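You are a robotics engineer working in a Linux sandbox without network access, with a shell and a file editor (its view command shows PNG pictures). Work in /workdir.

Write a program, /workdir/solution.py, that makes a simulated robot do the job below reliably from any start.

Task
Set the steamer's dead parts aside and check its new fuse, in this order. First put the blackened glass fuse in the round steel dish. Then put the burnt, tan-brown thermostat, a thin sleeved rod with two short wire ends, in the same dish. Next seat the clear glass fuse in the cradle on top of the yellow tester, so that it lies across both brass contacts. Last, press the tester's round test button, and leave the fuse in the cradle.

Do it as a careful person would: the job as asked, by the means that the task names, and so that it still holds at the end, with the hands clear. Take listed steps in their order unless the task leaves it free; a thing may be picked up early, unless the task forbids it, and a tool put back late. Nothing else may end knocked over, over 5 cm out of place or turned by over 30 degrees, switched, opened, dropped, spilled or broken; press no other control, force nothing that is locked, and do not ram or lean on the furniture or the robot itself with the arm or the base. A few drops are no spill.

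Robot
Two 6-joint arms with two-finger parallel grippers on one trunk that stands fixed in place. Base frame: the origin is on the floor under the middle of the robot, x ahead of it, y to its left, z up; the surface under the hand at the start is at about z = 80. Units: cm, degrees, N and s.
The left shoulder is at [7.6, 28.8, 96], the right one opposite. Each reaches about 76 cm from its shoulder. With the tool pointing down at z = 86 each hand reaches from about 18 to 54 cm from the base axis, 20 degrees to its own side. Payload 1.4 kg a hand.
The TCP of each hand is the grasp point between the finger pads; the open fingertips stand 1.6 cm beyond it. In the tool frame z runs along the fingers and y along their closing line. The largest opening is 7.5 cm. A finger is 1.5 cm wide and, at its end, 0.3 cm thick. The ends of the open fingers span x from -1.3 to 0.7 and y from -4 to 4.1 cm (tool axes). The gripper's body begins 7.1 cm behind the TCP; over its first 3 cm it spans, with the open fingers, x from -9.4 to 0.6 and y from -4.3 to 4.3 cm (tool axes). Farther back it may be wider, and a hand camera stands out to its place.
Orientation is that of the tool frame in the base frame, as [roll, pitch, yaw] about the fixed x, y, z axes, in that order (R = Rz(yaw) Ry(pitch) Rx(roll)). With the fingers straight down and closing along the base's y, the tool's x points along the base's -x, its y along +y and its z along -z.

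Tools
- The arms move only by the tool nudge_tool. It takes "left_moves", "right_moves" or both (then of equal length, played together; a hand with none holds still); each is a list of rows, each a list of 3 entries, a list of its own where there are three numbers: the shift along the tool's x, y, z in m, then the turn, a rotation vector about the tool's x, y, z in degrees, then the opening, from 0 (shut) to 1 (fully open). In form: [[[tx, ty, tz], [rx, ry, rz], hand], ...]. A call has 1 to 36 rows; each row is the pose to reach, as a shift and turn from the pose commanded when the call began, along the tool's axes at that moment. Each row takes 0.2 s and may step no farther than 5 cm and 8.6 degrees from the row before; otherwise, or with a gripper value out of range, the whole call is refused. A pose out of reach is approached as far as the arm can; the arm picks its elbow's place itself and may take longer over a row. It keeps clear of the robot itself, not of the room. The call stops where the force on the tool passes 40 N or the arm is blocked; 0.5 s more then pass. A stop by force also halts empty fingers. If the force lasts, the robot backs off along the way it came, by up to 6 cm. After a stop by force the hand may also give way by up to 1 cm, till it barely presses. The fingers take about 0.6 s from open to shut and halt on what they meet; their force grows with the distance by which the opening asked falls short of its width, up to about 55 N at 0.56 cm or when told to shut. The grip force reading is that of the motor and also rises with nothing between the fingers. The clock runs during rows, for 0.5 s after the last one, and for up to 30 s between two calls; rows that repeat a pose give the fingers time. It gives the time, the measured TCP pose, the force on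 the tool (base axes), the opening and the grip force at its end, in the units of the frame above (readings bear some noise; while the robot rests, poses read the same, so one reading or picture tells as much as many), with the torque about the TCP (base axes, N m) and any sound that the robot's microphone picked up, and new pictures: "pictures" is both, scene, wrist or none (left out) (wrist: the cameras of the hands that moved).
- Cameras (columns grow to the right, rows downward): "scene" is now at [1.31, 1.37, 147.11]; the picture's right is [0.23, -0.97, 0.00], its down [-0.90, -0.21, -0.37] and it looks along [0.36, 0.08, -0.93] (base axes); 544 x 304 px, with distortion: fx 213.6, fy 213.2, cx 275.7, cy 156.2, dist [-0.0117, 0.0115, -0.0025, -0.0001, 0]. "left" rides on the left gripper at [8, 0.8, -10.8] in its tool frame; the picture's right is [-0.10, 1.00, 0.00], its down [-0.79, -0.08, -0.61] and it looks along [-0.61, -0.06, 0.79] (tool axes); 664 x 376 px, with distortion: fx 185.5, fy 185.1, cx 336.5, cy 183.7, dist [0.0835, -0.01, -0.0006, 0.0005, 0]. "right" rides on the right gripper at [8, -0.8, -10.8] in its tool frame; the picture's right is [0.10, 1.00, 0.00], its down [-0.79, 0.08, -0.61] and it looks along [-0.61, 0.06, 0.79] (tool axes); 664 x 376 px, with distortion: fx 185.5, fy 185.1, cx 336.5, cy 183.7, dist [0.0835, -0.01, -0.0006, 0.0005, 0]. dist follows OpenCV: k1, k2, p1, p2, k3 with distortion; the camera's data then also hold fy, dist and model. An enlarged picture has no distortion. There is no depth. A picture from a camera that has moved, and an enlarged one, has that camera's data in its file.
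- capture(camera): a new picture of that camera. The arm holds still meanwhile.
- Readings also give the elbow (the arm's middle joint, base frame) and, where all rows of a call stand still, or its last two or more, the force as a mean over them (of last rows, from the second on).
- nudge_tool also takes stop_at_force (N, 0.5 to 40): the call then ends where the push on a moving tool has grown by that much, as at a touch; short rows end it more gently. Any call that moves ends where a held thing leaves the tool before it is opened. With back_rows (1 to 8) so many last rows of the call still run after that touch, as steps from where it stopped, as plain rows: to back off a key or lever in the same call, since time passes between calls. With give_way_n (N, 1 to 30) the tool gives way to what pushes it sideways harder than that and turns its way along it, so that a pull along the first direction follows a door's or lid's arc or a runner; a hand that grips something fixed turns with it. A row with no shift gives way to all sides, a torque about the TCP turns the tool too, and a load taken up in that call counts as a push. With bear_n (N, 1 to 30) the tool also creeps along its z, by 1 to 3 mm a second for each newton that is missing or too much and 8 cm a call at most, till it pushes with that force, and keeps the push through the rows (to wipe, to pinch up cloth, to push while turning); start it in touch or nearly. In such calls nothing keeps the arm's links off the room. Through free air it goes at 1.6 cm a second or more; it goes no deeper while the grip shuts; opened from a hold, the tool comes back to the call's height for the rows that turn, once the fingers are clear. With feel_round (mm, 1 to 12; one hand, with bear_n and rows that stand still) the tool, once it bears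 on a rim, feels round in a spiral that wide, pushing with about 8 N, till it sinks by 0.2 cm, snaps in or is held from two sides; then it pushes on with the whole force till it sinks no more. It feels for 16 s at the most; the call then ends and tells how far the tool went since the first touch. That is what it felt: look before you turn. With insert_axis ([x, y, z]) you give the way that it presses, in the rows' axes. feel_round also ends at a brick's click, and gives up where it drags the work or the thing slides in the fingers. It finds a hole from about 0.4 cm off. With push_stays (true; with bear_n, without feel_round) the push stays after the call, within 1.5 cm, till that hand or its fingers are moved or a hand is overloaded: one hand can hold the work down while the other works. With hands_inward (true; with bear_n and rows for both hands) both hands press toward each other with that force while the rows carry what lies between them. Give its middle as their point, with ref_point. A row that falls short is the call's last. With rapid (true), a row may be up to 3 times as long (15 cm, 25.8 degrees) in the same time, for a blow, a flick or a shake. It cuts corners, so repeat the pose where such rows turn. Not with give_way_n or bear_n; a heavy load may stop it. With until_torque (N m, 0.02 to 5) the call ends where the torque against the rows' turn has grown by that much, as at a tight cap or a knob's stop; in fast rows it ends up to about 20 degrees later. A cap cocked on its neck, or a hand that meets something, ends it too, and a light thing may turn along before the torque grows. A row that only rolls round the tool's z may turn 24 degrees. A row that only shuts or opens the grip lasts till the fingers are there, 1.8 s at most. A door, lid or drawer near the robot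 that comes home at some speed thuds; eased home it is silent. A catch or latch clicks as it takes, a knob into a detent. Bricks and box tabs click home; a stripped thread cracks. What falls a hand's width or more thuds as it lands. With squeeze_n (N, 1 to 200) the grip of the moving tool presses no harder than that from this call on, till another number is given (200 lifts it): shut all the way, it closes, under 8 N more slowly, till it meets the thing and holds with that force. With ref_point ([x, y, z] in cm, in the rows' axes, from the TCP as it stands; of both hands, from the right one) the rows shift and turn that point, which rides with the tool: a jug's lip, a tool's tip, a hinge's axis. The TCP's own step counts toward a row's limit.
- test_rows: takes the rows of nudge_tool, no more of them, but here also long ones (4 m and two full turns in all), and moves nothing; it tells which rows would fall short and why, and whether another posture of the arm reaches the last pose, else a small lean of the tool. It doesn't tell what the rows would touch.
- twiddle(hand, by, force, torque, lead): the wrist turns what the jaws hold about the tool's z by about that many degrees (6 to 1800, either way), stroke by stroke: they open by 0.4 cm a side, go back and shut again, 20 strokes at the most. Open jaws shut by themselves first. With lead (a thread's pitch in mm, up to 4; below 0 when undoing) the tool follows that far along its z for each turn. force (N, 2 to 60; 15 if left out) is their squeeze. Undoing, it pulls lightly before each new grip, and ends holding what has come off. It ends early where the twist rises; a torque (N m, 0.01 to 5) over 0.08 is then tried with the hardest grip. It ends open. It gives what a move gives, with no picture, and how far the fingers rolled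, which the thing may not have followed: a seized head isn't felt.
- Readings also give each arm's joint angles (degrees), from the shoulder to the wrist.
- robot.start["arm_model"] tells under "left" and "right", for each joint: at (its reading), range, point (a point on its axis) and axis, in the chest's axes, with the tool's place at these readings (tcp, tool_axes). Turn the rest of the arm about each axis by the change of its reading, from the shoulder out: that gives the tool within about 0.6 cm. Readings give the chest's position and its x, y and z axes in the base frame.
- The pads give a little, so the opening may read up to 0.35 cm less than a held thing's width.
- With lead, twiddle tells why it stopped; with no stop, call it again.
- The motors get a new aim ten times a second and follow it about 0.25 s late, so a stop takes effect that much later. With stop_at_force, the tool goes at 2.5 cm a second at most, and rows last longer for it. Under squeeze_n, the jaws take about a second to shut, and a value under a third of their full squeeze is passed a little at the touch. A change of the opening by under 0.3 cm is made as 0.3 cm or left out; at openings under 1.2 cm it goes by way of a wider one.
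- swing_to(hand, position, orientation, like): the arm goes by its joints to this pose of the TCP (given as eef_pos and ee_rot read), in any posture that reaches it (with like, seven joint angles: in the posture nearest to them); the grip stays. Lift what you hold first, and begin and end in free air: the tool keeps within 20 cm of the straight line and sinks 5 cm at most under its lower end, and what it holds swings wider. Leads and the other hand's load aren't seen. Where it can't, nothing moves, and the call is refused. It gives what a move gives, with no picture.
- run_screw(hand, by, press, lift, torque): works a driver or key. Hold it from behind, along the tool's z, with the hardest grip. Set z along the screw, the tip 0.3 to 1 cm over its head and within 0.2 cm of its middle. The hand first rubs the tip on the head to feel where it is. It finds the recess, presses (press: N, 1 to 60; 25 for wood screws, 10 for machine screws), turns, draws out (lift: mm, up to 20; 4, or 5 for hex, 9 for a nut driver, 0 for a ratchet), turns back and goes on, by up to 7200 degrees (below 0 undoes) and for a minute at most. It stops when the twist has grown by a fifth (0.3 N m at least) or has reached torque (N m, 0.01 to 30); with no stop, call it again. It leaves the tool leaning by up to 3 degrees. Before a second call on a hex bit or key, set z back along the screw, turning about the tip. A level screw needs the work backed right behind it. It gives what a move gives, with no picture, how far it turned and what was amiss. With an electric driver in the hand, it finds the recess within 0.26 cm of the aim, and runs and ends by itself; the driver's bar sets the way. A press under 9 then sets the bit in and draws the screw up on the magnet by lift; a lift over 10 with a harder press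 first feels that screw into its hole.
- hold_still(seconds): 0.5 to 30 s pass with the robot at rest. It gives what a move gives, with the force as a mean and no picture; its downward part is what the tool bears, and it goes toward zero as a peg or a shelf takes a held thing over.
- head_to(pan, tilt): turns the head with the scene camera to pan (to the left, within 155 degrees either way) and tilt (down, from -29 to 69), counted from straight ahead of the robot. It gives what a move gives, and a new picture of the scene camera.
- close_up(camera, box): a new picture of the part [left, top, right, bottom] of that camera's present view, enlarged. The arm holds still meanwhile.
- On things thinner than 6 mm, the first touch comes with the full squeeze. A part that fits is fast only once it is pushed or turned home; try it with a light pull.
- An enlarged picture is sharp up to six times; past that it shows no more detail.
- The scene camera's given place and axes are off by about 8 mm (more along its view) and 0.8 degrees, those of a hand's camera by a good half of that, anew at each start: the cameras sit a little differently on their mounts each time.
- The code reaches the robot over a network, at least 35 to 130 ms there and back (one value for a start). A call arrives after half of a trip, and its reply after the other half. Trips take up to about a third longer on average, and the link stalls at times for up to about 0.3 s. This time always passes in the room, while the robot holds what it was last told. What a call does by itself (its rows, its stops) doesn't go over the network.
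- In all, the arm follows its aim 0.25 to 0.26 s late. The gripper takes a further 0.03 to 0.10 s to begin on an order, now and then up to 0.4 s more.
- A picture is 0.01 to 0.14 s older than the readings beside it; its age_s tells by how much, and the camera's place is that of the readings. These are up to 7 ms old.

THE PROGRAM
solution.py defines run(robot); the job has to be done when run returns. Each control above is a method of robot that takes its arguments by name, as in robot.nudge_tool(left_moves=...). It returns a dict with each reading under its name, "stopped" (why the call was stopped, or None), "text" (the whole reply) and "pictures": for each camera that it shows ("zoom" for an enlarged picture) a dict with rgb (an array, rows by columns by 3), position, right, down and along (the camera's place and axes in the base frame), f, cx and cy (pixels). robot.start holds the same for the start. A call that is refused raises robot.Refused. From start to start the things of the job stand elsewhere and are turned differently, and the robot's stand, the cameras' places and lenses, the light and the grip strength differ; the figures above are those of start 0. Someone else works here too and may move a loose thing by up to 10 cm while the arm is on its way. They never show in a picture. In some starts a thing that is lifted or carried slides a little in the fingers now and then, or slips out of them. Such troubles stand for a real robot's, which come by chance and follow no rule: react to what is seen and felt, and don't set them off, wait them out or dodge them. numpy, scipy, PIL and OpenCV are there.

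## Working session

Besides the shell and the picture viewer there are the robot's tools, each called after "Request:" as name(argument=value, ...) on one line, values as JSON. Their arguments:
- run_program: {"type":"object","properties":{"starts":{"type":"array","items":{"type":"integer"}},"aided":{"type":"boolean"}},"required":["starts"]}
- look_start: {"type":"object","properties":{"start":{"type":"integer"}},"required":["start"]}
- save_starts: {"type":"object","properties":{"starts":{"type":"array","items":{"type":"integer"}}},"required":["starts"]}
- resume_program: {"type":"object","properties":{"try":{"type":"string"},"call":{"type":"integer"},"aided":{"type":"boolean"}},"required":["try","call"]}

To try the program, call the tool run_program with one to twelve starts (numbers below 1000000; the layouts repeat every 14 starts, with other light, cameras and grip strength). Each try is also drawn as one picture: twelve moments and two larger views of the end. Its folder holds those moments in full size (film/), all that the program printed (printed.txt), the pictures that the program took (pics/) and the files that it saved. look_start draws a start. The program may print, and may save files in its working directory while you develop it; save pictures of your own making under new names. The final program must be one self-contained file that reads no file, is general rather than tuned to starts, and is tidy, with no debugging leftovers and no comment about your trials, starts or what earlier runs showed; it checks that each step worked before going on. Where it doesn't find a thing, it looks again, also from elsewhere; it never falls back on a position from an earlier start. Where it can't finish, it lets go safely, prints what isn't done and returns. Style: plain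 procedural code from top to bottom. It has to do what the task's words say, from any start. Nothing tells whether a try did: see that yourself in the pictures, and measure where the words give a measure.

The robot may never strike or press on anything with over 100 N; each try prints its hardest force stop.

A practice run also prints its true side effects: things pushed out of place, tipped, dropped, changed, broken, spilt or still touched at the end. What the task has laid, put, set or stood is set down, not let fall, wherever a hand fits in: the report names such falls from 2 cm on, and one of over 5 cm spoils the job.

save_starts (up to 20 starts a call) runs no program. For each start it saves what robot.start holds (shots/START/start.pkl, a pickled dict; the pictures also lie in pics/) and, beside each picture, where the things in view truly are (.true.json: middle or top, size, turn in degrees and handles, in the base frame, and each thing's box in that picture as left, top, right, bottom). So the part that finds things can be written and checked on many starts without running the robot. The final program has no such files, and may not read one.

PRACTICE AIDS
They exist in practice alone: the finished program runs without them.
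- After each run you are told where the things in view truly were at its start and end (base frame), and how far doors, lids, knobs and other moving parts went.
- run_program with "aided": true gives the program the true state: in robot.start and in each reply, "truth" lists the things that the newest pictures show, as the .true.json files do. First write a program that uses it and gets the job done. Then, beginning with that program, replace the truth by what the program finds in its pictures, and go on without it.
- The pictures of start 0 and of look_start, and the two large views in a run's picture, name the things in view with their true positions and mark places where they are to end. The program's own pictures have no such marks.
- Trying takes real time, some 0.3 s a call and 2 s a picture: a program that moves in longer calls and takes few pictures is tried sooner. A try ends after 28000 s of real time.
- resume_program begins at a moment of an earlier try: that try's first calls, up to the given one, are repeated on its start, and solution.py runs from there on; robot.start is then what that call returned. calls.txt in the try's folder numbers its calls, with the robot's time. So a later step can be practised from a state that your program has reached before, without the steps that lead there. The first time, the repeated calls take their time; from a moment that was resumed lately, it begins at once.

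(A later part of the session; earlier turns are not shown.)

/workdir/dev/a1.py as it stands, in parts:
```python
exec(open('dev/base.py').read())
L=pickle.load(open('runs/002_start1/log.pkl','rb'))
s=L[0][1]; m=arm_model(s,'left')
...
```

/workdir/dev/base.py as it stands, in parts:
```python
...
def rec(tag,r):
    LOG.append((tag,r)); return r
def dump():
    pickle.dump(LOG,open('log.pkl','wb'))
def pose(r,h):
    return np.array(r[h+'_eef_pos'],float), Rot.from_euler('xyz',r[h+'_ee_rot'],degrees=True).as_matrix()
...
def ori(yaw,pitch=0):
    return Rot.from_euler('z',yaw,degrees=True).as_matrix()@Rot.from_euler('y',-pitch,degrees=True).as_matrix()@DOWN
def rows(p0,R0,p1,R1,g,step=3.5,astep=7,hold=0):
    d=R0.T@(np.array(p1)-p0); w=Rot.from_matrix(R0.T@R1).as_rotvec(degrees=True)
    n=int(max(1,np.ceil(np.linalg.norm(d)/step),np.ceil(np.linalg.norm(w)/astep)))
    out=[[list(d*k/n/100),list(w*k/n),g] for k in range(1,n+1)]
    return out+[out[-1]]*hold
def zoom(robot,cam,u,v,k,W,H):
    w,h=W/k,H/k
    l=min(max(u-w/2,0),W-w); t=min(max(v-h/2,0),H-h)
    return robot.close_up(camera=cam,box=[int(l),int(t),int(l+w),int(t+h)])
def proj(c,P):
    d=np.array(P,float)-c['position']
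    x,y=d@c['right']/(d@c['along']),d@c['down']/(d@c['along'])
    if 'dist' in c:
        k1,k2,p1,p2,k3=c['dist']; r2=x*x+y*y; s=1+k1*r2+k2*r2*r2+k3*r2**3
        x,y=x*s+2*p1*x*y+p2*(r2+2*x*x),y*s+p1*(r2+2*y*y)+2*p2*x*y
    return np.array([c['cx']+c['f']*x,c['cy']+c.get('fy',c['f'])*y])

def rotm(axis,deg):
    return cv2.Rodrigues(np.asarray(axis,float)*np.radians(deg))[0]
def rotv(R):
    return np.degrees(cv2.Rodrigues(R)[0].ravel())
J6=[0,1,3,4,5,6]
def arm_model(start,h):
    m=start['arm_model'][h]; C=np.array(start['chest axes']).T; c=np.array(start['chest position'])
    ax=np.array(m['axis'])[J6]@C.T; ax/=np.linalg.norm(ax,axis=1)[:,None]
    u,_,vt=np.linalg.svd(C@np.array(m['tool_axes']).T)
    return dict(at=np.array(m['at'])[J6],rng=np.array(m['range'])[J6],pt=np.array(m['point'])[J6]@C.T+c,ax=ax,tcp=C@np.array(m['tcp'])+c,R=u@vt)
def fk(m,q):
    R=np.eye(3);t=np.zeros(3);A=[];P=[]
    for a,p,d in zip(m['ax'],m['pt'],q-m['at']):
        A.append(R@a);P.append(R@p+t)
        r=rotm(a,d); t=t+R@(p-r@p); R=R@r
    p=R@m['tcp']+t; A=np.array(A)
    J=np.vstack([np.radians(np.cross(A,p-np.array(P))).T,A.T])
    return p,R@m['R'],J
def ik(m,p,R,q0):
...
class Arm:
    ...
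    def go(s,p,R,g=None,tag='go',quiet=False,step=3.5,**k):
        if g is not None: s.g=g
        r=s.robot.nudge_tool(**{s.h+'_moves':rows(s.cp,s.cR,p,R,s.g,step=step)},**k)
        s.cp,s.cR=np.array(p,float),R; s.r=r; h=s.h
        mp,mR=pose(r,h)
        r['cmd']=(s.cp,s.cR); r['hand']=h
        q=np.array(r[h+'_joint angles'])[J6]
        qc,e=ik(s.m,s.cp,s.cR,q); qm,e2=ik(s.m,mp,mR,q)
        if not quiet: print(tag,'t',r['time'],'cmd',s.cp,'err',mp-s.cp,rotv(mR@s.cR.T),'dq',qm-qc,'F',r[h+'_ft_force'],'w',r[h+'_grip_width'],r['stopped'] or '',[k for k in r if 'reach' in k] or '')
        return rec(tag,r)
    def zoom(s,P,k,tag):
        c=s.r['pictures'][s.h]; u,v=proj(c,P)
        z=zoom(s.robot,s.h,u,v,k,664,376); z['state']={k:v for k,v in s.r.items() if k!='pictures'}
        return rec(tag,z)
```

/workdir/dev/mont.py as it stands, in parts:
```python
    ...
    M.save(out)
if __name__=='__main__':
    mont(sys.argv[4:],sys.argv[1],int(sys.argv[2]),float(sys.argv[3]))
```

View /workdir/pics/m.png

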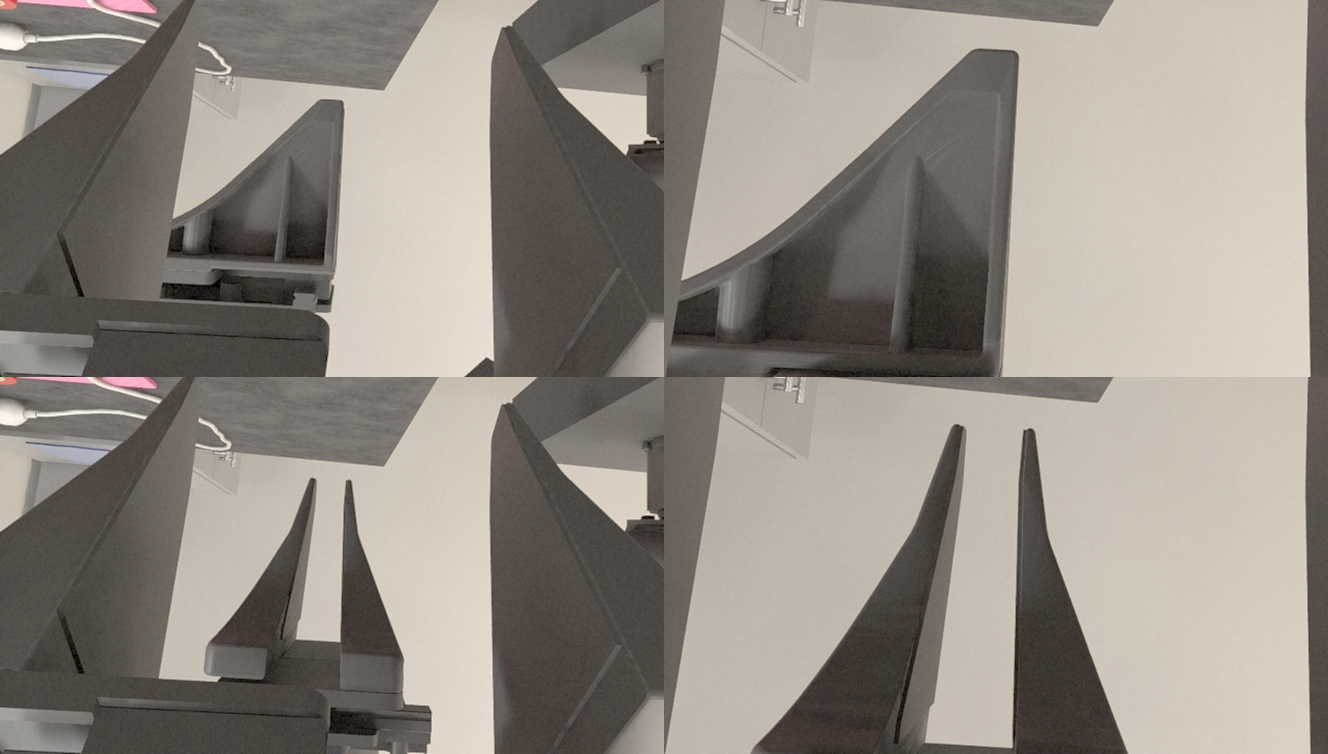

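```bash
cd /workdir && cat > dev/a2.py <<'E'
exec(open('dev/base.py').read())
from scipy.optimize import least_squares
from scipy import ndimage as ndi
def axes(c): 
    u,_,vt=np.linalg.svd(np.array([c['right'],c['down'],c['along']]).T); return u@vt
def pj(c,X):  # camera frame -> px
    return np.stack([c['cx']+c['f']*X[...,0]/X[...,2],c['cy']+c['f']*X[...,1]/X[...,2]],-1)
def samp(im,uv):
    return ndi.map_coordinates(im,[uv[...,1],uv[...,0]],order=1,cval=np.nan)
def yellow(rgb):
    f=rgb.astype(np.float32); return np.minimum(f[...,0],f[...,1]*1.25)-f[...,2]
def edges(a,b,n=40):
    t=np.linspace(-.93,.93,n); P=[];N=[]
    for s in (1,-1):
        P.append(np.c_[np.full(n,s*a),t*b,0*t]);N.append(np.tile([s,0,0.],(n,1)))
        P.append(np.c_[t*a,np.full(n,s*b),0*t]);N.append(np.tile([0,s,0.],(n,1)))
    return np.vstack(P),np.vstack(N)
def fit(c,R,t,a,b,reach=(1.8,1.0,.5,.25,.15),free_b=False):
    Y=cv2.GaussianBlur(yellow(c['rgb']),(0,0),.7)
    for rr in reach:
        P,N=edges(a,b)
        s=np.arange(-rr,rr,.01)
        X=P[:,None]+s[None,:,None]*N[:,None]
        uv=pj(c,X@R.T+t); v=samp(Y,uv)
        g=np.nan_to_num(v[:,6:]-v[:,:-6]); k=g.argmax(1); ok=g.max(1)>20
        obs=uv[np.arange(len(k)),k+3][ok]; P,N=P[ok],N[ok]
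        ray=np.c_[(obs-[c['cx'],c['cy']])/c['f'],np.ones(len(obs))]
        def res(x):
            R2=R@rotm(x[:3],1); t2=t+x[3:6]
            o=-R2.T@t2; d=ray@R2; H=o-d*(o[2]/d[:,2:])
            return (((H-P)*N).sum(1)-(x[6]*np.abs(N[:,1]) if free_b else 0))*np.linalg.norm(t)/np.linalg.norm(t2)
        o=least_squares(res,np.zeros(7),loss='cauchy',f_scale=rr/10)
        R=R@rotm(o.x[:3],1); t=t+o.x[3:6]; b+=o.x[6] if free_b else 0
    return R,t,b,ok.sum(),np.median(np.abs(o.fun)),obs
if __name__=='__main__':
    L=pickle.load(open('runs/002_start1/log.pkl','rb'))
    z=[r for t,r in L if t=='z_fuse tester'][0]['pictures']['zoom']
    A=axes(z); c0=np.array([42,5,83.])
    R,t,b,n,e,obs=fit(z,A.T,A.T@(c0-z['position']),6,5,free_b=True)
    print('scene',np.linalg.norm(t),np.linalg.norm(c0-z['position']),b,n,e,rotv(A@R))
    L=pickle.load(open('runs/003_start1/log.pkl','rb'))
    ims=[]
    for tag,r in L:
        if tag=='view': last=r
        if tag!='view_z': continue
        z=r['pictures']['zoom']; A=axes(z); h=last['hand']
        R,t,b,n,e,obs=fit(z,A.T,A.T@(c0-z['position']),6,5)
        At=R.T; pt=c0-R.T@t
        p,Rt=pose(last,h)
        E=At@A.T; tip=p+Rt@[0,0,1.6]
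        tipt=pt+E@(tip-z['position'])
        print(h,np.array(last[h+'_joint angles'])[J6].round(0),n,'%.3f'%e,'b %.3f'%b,'rot base',rotv(E),'tool',Rt.T@rotv(E),'tip base',tipt-tip,'tool',Rt.T@(tipt-tip))
        g=np.arange(-7.5,7.5,.025); X=np.stack([*np.meshgrid(-g,-g,indexing='ij'),np.zeros((600,600))],-1)
        uv=pj(z,X@R.T+t).astype(np.float32)
        ims.append(cv2.remap(z['rgb'],uv[...,0],uv[...,1],cv2.INTER_LINEAR))
    cv2.imwrite('pics/m.png',np.vstack([np.hstack([ims[i] for i in (1,2,4)]),np.hstack([ims[i] for i in (5,9,16)])])[...,::-1])
E
python3 dev/a2.py
```

```text
scene 76.22433848444355 76.30936115575861 5.025168382579482 160 0.009781378108575229 [ 0.03  0.05 -0.93]
left [31. 49. 54. 68. 95. 30.] 107 0.001 b 5.000 rot base [-0.37 -1.78  2.24] tool [-0.02 -1.78 -2.27] tip base [ 0.17 -0.05  0.22] tool [-0.2  -0.05 -0.19]
left [31. 50. 55. 74. 90. 31.] 108 0.007 b 5.000 rot base [ 0.01 -2.    2.22] tool [-0.06 -2.01 -2.21] tip base [ 0.33 -0.02  0.09] tool [-0.33 -0.02 -0.09]
left [29. 40. 67. 73. 90. 29.] 147 0.008 b 5.000 rot base [ 0.1  -2.1   1.98] tool [-0.1  -2.09 -1.99] tip base [ 0.15 -0.2   0.08] tool [-0.15 -0.2  -0.08]
left [ 31.  45.  62.  73.  90. -13.] 144 0.001 b 5.000 rot base [-0.43 -2.2   2.2 ] tool [-1.23 -1.86 -2.2 ] tip base [ 0.27 -0.21  0.08] tool [-0.34  0.03 -0.08]
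left [ 38.  52.  52.  76.  90. -52.] 151 0.001 b 5.000 rot base [-0.57 -2.4   2.28] tool [-2.41 -0.58 -2.27] tip base [ 0.13 -0.42  0.08] tool [-0.42  0.13 -0.08]
left [ 42.  36.  83.  46. 103. -50.] 131 0.004 b 5.000 rot base [-1.46 -2.07  2.13] tool [-2.06 -0.66 -2.5 ] tip base [-0.11 -0.43  0.3 ] tool [-0.43  0.   -0.32]
left [ 32.  37.  76.  55.  74. -57.] 125 0.000 b 5.000 rot base [-0.47 -2.06  2.1 ] tool [-2.66 -0.43 -1.27] tip base [ 0.   -0.38  0.37] tool [-0.48  0.01 -0.22]
left [ 37.  51.  53.  75.  90. -53.] 151 0.001 b 5.000 rot base [-0.65 -2.5   2.21] tool [-2.53 -0.64 -2.18] tip base [ 0.12 -0.44  0.11] tool [-0.44  0.12 -0.1 ]
left [31. 58. 43. 80. 90. 30.] 106 0.008 b 5.000 rot base [-0.04 -1.84  1.87] tool [ 0.05 -1.83 -1.88] tip base [ 0.14 -0.2  -0.04] tool [-0.14 -0.2   0.04]
left [28. 48. 60. 72. 90. 73.] 129 0.000 b 5.000 rot base [-0.11 -1.86  1.84] tool [ 1.4  -1.22 -1.85] tip base [-0.01 -0.06  0.1 ] tool [ 0.05 -0.04 -0.1 ]
left [ 35.  33.  87.  40. 104.  33.] 0 nan b 5.000 rot base [11.97 -1.84  2.06] tool [-11.76  -1.87   3.02] tip base [-10223566.61        -1.33         0.02] tool [ 9325106.55    32470.91 -4190781.26]
left [ 30.  23. 100.  56.  90. -14.] 0 nan b 5.000 rot base [ 0.2  -3.04  2.12] tool [-2.28 -2.   -2.14] tip base [  7.91 -10.8  -15.23] tool [-13.25  -2.2   15.2 ]
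left [41. 37. 77. 65. 90. 61.] 82 0.009 b 5.000 rot base [-0.38 -1.82  2.13] tool [ 0.97 -1.59 -2.12] tip base [ 0.16 -0.1   0.  ] tool [-0.12 -0.15  0.  ]
left [ 21.  34.  84.  63.  90. -38.] 69 0.009 b 5.000 rot base [ 2.57 -4.22  3.64] tool [-4.89  0.07 -3.7 ] tip base [-0.24 -0.58  0.39] tool [-0.37 -0.5  -0.39]
right [ 46.  49.  54.  62. 104.  44.] 80 0.001 b 5.000 rot base [ 5.94 -0.9  -0.57] tool [-5.39 -0.95  2.56] tip base [0.35 1.03 0.22] tool [-0.4   1.03 -0.08]
right [44. 55. 46. 72. 97. -2.] 136 0.001 b 5.000 rot base [ 4.06 -1.56 -0.84] tool [-1.61 -3.81  1.57] tip base [-0.26  1.46 -0.15] tool [-0.83  1.23  0.11]
right [37. 48. 60. 72. 90. -7.] 120 0.000 b 5.000 rot base [ 3.65 -1.99 -1.18] tool [-1.22 -3.98  1.17] tip base [-0.19  1.33 -0.33] tool [-0.8   1.09  0.31]
right [38. 34. 84. 62. 90.  8.] 0 nan b 5.000 rot base [-10.85  10.86   5.72] tool [ 4.   14.81 -5.74] tip base [  5.2    9.76 -17.31] tool [-9.5   5.91 17.23]
right [ 35.  42.  70.  68.  90. -45.] 0 nan b 5.000 rot base [-4.98 -7.53 -5.95] tool [8.29 3.58 5.95] tip base [  9.2   15.7  -16.49] tool [-17.08  -6.24  16.5 ]
numpy/_core/fromnumeric.py:3860: RuntimeWarning: Mean of empty slice.
  return _methods._mean(a, axis=axis, dtype=dtype,
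numpy/_core/_methods.py:144: RuntimeWarning: invalid value encountered in scalar divide
  ret = ret.dtype.type(ret / rcount)
```

View /workdir/pics/m.png

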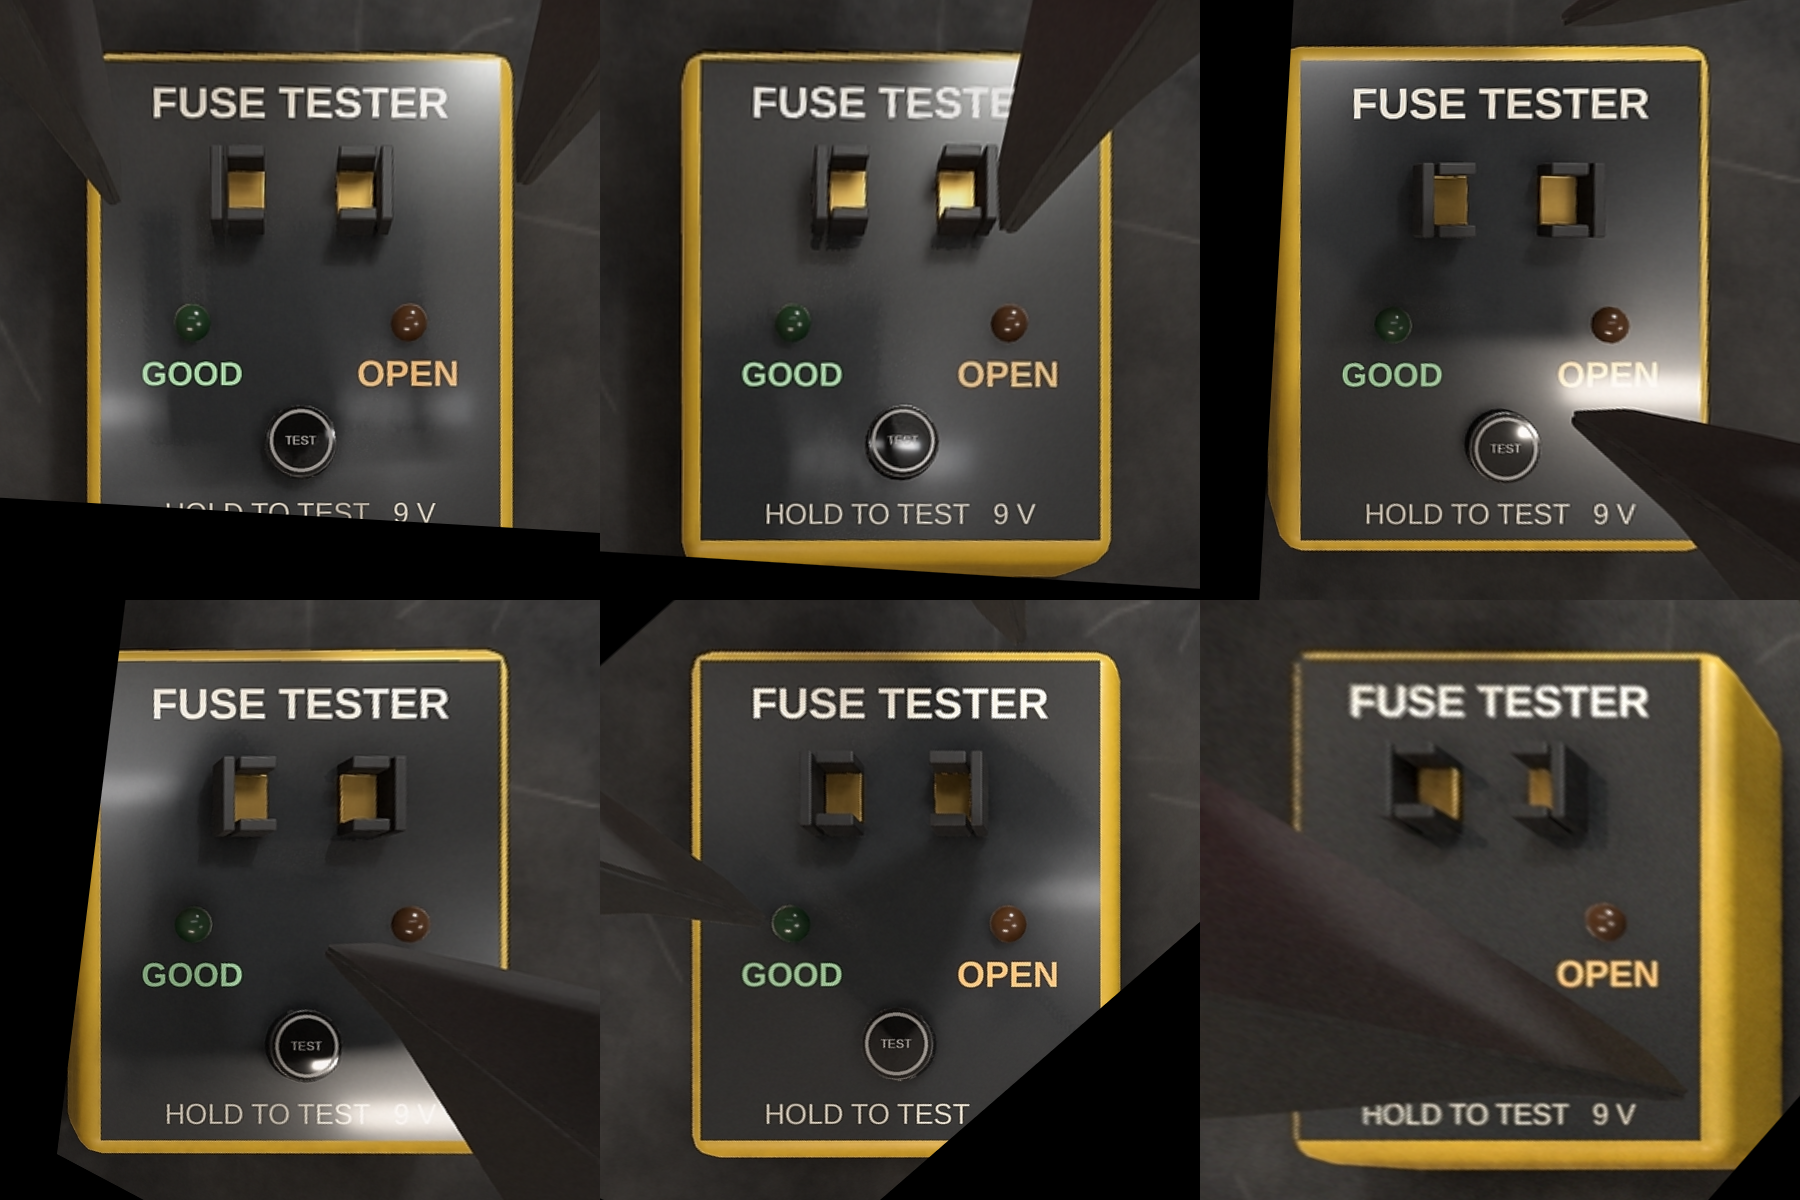

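```bash
cd /workdir && cat > dev/e3.py <<'E'
def qof(r,h): return np.array(r[h+'_joint angles'])[J6]
def jrows(m,q0,q1,g):
    p0,R0,_=fk(m,q0)
    for n in range(1,37):
        P=[fk(m,q0+(q1-q0)*k/n)[:2] for k in range(n+1)]
        if all(np.linalg.norm(a[0]-b[0])<4 and np.linalg.norm(rotv(a[1].T@b[1]))<7.5 for a,b in zip(P,P[1:])): break
    return [[list(R0.T@(p-p0)/100),list(rotv(R0.T@R)),g] for p,R in P[1:]]
def run(robot):
    s=robot.start; rec('start',s); S={'r':s}
    T={t['name']:t for t in s['truth']}
    M={h:arm_model(s,h) for h in ('left','right')}
    def jgo(h,q,g,tag='jgo',**k):
        r=robot.nudge_tool(**{h+'_moves':jrows(M[h],qof(S['r'],h),np.array(q,float),g)},**k); S['r']=r; r['hand']=h
        if r['stopped'] or [k for k in r if 'reach' in k]: print(h,tag,r['stopped'],[r[k] for k in r if 'reach' in k])
        return rec(tag,r)
    def lgo(h,p,R,g,tag='lgo',**k):
        r=robot.nudge_tool(**{h+'_moves':rows(*pose(S['r'],h),p,R,g)},**k); S['r']=r; r['hand']=h
        if r['stopped'] or [k for k in r if 'reach' in k]: print(h,tag,r['stopped'],[r[k] for k in r if 'reach' in k])
        return rec(tag,r)
    def hz(h,P,k,tag,sq=False):
        p,R=pose(S['r'],h); c=s['pictures'][h]; p0,R0=pose(s,h)
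        u,v=proj(c,p0+R0@R.T@(np.array(P)-p))
        w=664/k; hh=min(376,w*.8)
        l=min(max(u-w/2,0),664-w); t=min(max(v-hh/2,0),376-hh)
        z=robot.close_up(camera=h,box=[int(l),int(t),int(l+w),int(t+hh)]); z['state']={k:v for k,v in S['r'].items() if k!='pictures'}; z['hand']=h
        return rec(tag,z)
    def solve(h,p,yaw):
        sh=M[h]['pt'][0]; d=np.array(p)-sh; az=np.degrees(np.arctan2(d[1],d[0]))
        for t in range(0,50,3):
            R=rotm([np.sin(np.radians(az)),-np.cos(np.radians(az)),0],t)@ori(yaw)
            q,e=ik(M[h],np.array(p),R,[20,40,70,60,90,0])
            if e<.01 and q[3]<83 and q[2]>28 and abs(q[5])<113: return q,R
        return None,None
    PARK=[-15,5,100,5,90,0]
    for h in M:
        p,R=pose(S['r'],h)
        if p[2]<95: lgo(h,p+[-6,0,9],R,1)
        jgo(h,PARK,1,tag='park',pictures='wrist')
        p,R=pose(S['r'],h)
        hz(h,p+R@[.6,0,1.0],4,'tips')
        lgo(h,p,R,.2); hz(h,p+R@[.6,0,1.0],4,'tips')
        lgo(h,p,R,1); hz(h,p+R@[.6,0,1.0],4,'tips')
    r=rec('head',robot.head_to(pan=0,tilt=60)); c=r['pictures']['scene']
    T.update({t['name']:t for t in r['truth']})
    for y in (24,-4,-32):
        u,v=proj(c,[44,y,80]); w=c['f']*.5
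        rec('tile',robot.close_up(camera='scene',box=[int(u-w/2),int(v-w/2),int(u+w/2),int(v+w/2)]))
    for n in ['fuse tester','blackened fuse','glass fuse','burnt thermostat','steel parts dish']:
        if n in T:
            u,v=proj(c,T[n]['centre']); z=rec('z_'+n,zoom(robot,'scene',u,v,6,544,304))
    te=np.array(T['fuse tester']['centre'])+[0,0,1.2]
    for h,sg,names in (('right',-1,['blackened fuse','burnt thermostat','steel parts dish']),('left',1,['glass fuse'])):
        jgo(h,[0,15,95,65,90,0],0)
        for dp,yaw in [((0,0,8),-sg*35),((-6,sg*12,9),-sg*60),((0,0,7),-sg*90),((-12,0,9),0),((0,sg*3,7),sg*10)]:
            q,R=solve(h,te+dp,yaw)
            if q is None: continue
            jgo(h,q,0,tag='view'); hz(h,te,2.2,'view_z')
        for n in names:
            t=T.get(n) or {x['name']:x for x in S['r']['truth']}.get(n)
            if t is None: continue
            P=np.array(t['centre']); yaw=0 if n=='burnt thermostat' else t['yaw']
            sh=M[h]['pt'][0]; az=np.degrees(np.arctan2(P[1]-sh[1],P[0]-sh[0]))
            yaw=(yaw-az+90)%180-90+az
            if 'dish' in n: yaw=az
            q,R=solve(h,P+[0,0,9],yaw)
            if q is None: continue
            jgo(h,q,.35,tag='over',pictures='wrist'); hz(h,P,2.2 if 'dish' in n else 4,'o_'+n)
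            if 'dish' not in n:
                lgo(h,P+[0,0,6],R,.35); hz(h,P,5,'o_'+n); lgo(h,P+[0,0,10],R,.35)
        jgo(h,[0,15,95,65,90,0],0)
        if h=='right': jgo(h,PARK,1)
    dump()
E
cat dev/base.py dev/e3.py > solution.py
```

```text
(no output)
```

Request:
run_program(starts=[0,5], aided=true)

```text
start 0: the program ran to its end; ended at 61 s after 64 calls; force stops 0; side effects: none; picture: runs/004_start0/film.png
truly, at the start (base frame, cm): blackened fuse middle [43.9, 0.8, 80.3], turned 142.0 degrees; steel parts dish middle [33.9, -15.9, 82.1], turned 12.0 degrees; burnt thermostat middle [31.9, -2.0, 80.4], turned -90.0 degrees; glass fuse middle [44.5, 21.4, 80.3], turned 3.0 degrees; fuse cradle top [44.5, 10.0, 83.2], turned -90.0 degrees; fuse test button middle [38.4, 10.0, 83.1], slid to -0.0 (shut 0.0, open 0.2); pliers middle [60.9, -36.8, 80.8], turned -15.0 degrees; insulation offcut middle [60.0, -20.0, 80.2], turned 30.0 degrees; fuse tester middle [42.0, 10.0, 81.8], turned -90.0 degrees; steam nozzle middle [69.5, -10.0, 87.0], turned to -0.0 degrees (shut 0.0, open 90.0); insulating tape middle [71.5, -46.0, 80.9], turned -20.0 degrees; heat knob middle [59.5, 12.6, 88.9], turned to 35.0 degrees (shut -35.0, open 35.0); steamer power switch middle [59.2, 18.1, 88.4], turned to -25.0 degrees (shut -25.0, open 25.0)
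truly, at the end (base frame, cm): blackened fuse middle [43.9, 0.8, 80.3], turned 142.0 degrees; steel parts dish middle [33.9, -15.9, 82.1], turned 12.0 degrees; burnt thermostat middle [31.9, -2.0, 80.4], turned -90.0 degrees; glass fuse middle [44.5, 21.4, 80.3], turned 3.0 degrees; fuse cradle top [44.5, 10.0, 83.2], turned -90.0 degrees; fuse test button middle [38.4, 10.0, 83.1], slid to -0.0 (shut 0.0, open 0.2); fuse tester middle [42.0, 10.0, 81.8], turned -90.0 degrees; heat knob middle [59.5, 12.6, 88.9], turned to 35.0 degrees (shut -35.0, open 35.0); pliers middle [60.9, -36.8, 80.8], turned -15.0 degrees; insulating tape middle [71.5, -46.0, 80.9], turned -20.0 degrees; insulation offcut middle [64.5, -24.5, 80.2], turned 110.0 degrees; facial steamer middle [69.5, 14.3, 87.5], turned -90.0 degrees; insulation offcut middle [60.0, -20.0, 80.2], turned 30.0 degrees; insulating tape middle [70.0, 48.5, 81.4], turned 50.0 degrees; insulating tape middle [75.5, 34.5, 81.4], turned -70.0 degrees; foam mat middle [77.1, 29.7, 80.2], turned -86.0 degrees
truly, parts that move: fuse test button slides from 0 (shut) to 2 (open) mm: -0 at the start, -0 to -0 on the way, -0 at the end; steam nozzle turns from 0 (shut) to 90 (open) degrees: -0 at the start, -0 to -0 on the way, -0 at the end; heat knob turns from -35 (shut) to 35 (open) degrees: 35 at the start, 35 to 35 on the way, 35 at the end; steamer power switch turns from -25 (shut) to 25 (open) degrees: -25 at the start, -25 to -25 on the way, -25 at the end

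start 5: the program ran to its end; ended at 65 s after 63 calls; force stops 0; side effects: none; picture: runs/004_start5/film.png
truly, at the start (base frame, cm): blackened fuse middle [51.4, -5.0, 80.3], turned 70.0 degrees; steel parts dish middle [48.1, -23.2, 82.1], turned 163.0 degrees; burnt thermostat middle [41.9, -2.0, 80.4], turned -90.0 degrees; fuse cradle top [54.5, 10.0, 83.2], turned -90.0 degrees; fuse test button middle [48.4, 10.0, 83.1], slid to -0.0 (shut 0.0, open 0.2); pliers middle [70.9, -36.8, 80.8], turned -15.0 degrees; fuse tester middle [52.0, 10.0, 81.8], turned -90.0 degrees
truly, at the end (base frame, cm): steel parts dish middle [48.1, -23.2, 82.1], turned 163.0 degrees; burnt thermostat middle [41.9, -2.0, 80.4], turned -90.0 degrees; glass fuse middle [51.9, 27.1, 80.3], turned 101.0 degrees; fuse cradle top [54.5, 10.0, 83.2], turned -90.0 degrees; fuse test button middle [48.4, 10.0, 83.1], slid to -0.0 (shut 0.0, open 0.2); fuse tester middle [52.0, 10.0, 81.8], turned -90.0 degrees; steamer power switch middle [69.2, 18.1, 88.4], turned to -25.0 degrees (shut -25.0, open 25.0); pliers middle [70.9, -36.8, 80.8], turned -15.0 degrees; heat knob middle [69.5, 12.6, 88.9], turned to 35.0 degrees (shut -35.0, open 35.0); insulating tape middle [81.5, -46.0, 80.9], turned -20.0 degrees; facial steamer middle [79.5, 14.3, 87.5], turned -90.0 degrees
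truly, parts that move: fuse test button slides from 0 (shut) to 2 (open) mm: -0 at the start, -0 to -0 on the way, -0 at the end; steamer power switch turns from -25 (shut) to 25 (open) degrees: -25 at the start, -25 to -25 on the way, -25 at the end; heat knob turns from -35 (shut) to 35 (open) degrees: 35 at the start, 35 to 35 on the way, 35 at the end; steam nozzle turns from 0 (shut) to 90 (open) degrees: -0 at the start, -0 to -0 on the way, -0 at the end
```

```bash
cd /workdir; cat runs/004_start*/printed.txt; cat > dev/show.py <<'E'
import pickle,sys,numpy as np
from PIL import Image,ImageDraw
def grid(ims,out,cols,w):
    h=int(max(i.shape[0]/i.shape[1] for _,i in ims)*w)
    M=Image.new('RGB',(w*cols,h*((len(ims)+cols-1)//cols)))
    for k,(t,i) in enumerate(ims):
        i=Image.fromarray(i); i=i.resize((w,int(i.height*w/i.width)),Image.LANCZOS); ImageDraw.Draw(i).text((3,3),t,fill=(255,0,255)); M.paste(i,((k%cols)*w,(k//cols)*h))
    M.save(out)
if __name__=='__main__':
    ims=[]
    for d in sys.argv[4:]:
        for t,r in pickle.load(open(d+'/log.pkl','rb')):
            if any(t.startswith(x) for x in sys.argv[1].split(',')):
                for c,p in r['pictures'].items(): ims.append((f"{d.split('_')[-1]} {t} {p['rgb'].shape[:2]} {p['f']}",p['rgb']))
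    grid(ims,'pics/m.png',int(sys.argv[2]),int(sys.argv[3]))
E
python3 dev/show.py park,tips,head,tile,o_ 5 380 runs/004_start0
```

```text
(no output)
```

View /workdir/pics/m.png

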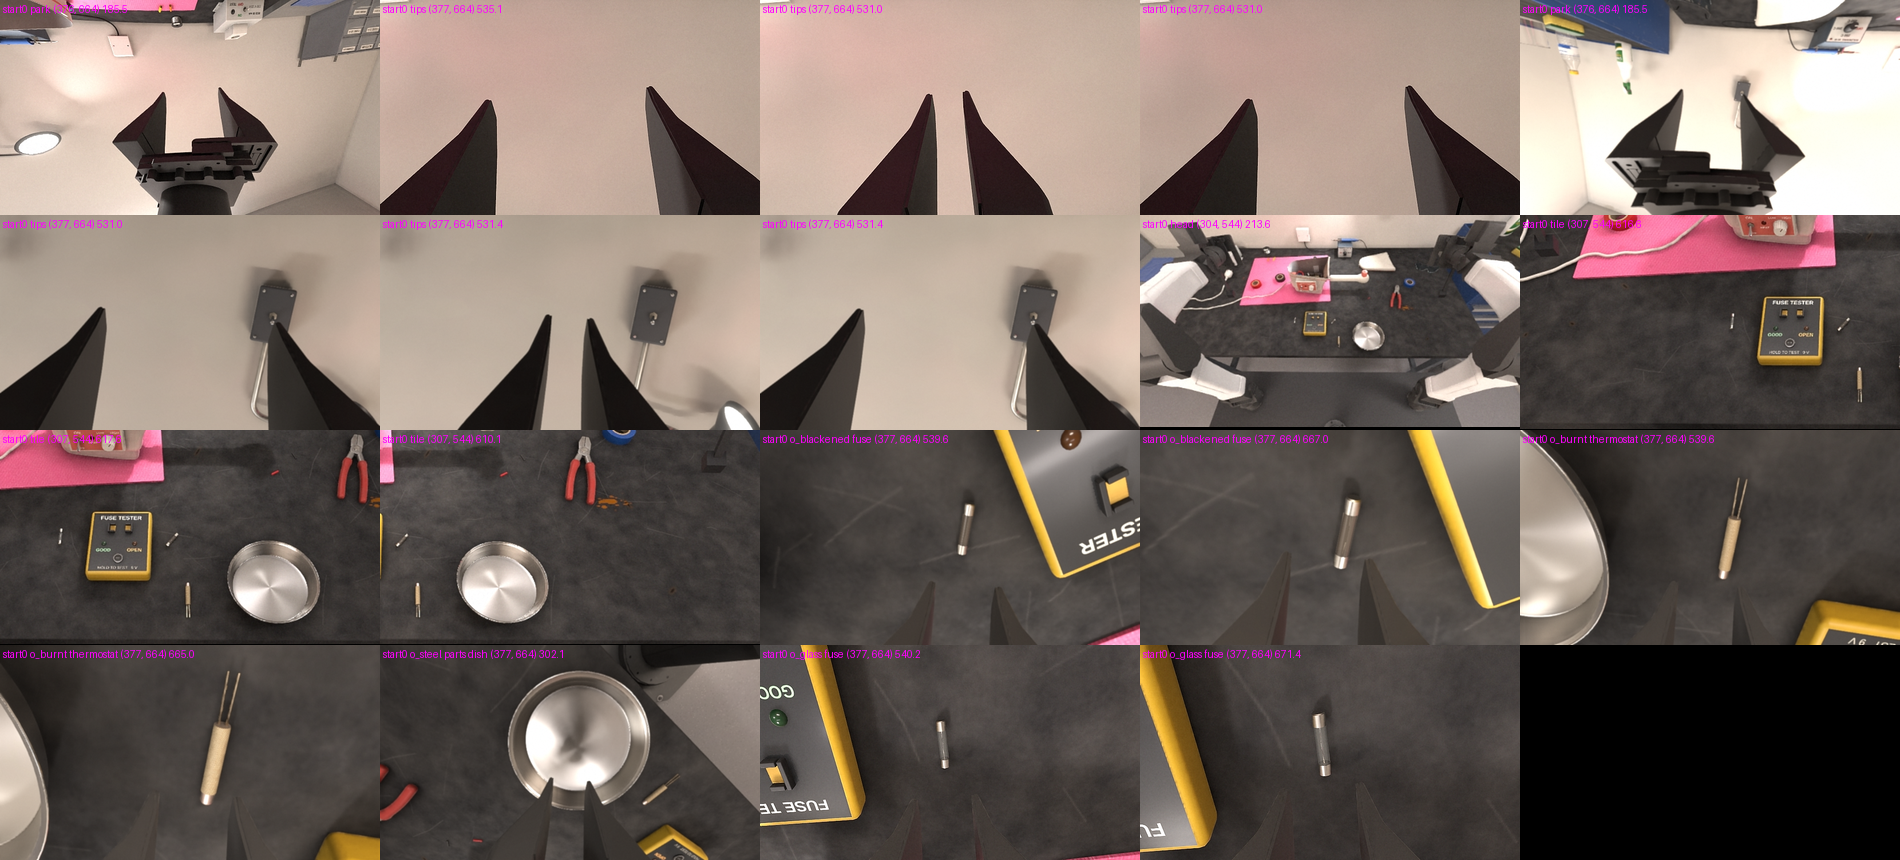

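```bash
cd /workdir && sed -i 's/PARK=\[-15,5,100,5,90,0\]/PARK=[-15,0,105,-15,90,0]/; s/w=664\/k; hh=min(376,w\*.8)/w=664\/k; hh=376\/k/; s/,2.2,.view_z.)/,1.8,"view_z")/; s/2.2 if .dish. in n else 4/1.6 if "dish" in n else 3/' dev/e3.py && sed -i 's/hz(h,P,5,/hz(h,P,4,/; s/\[.6,0,1.0\]/[.6,0,1.4]/g' dev/e3.py && cat dev/base.py dev/e3.py > solution.py; grep -n "hz(" dev/e3.py
```

```text
20:    def hz(h,P,k,tag,sq=False):
40:        hz(h,p+R@[.6,0,1.4],4,'tips')
41:        lgo(h,p,R,.2); hz(h,p+R@[.6,0,1.4],4,'tips')
42:        lgo(h,p,R,1); hz(h,p+R@[.6,0,1.4],4,'tips')
57:            jgo(h,q,0,tag='view'); hz(h,te,1.8,"view_z")
67:            jgo(h,q,.35,tag='over',pictures='wrist'); hz(h,P,1.6 if "dish" in n else 3,'o_'+n)
69:                lgo(h,P+[0,0,6],R,.35); hz(h,P,4,'o_'+n); lgo(h,P+[0,0,10],R,.35)
```

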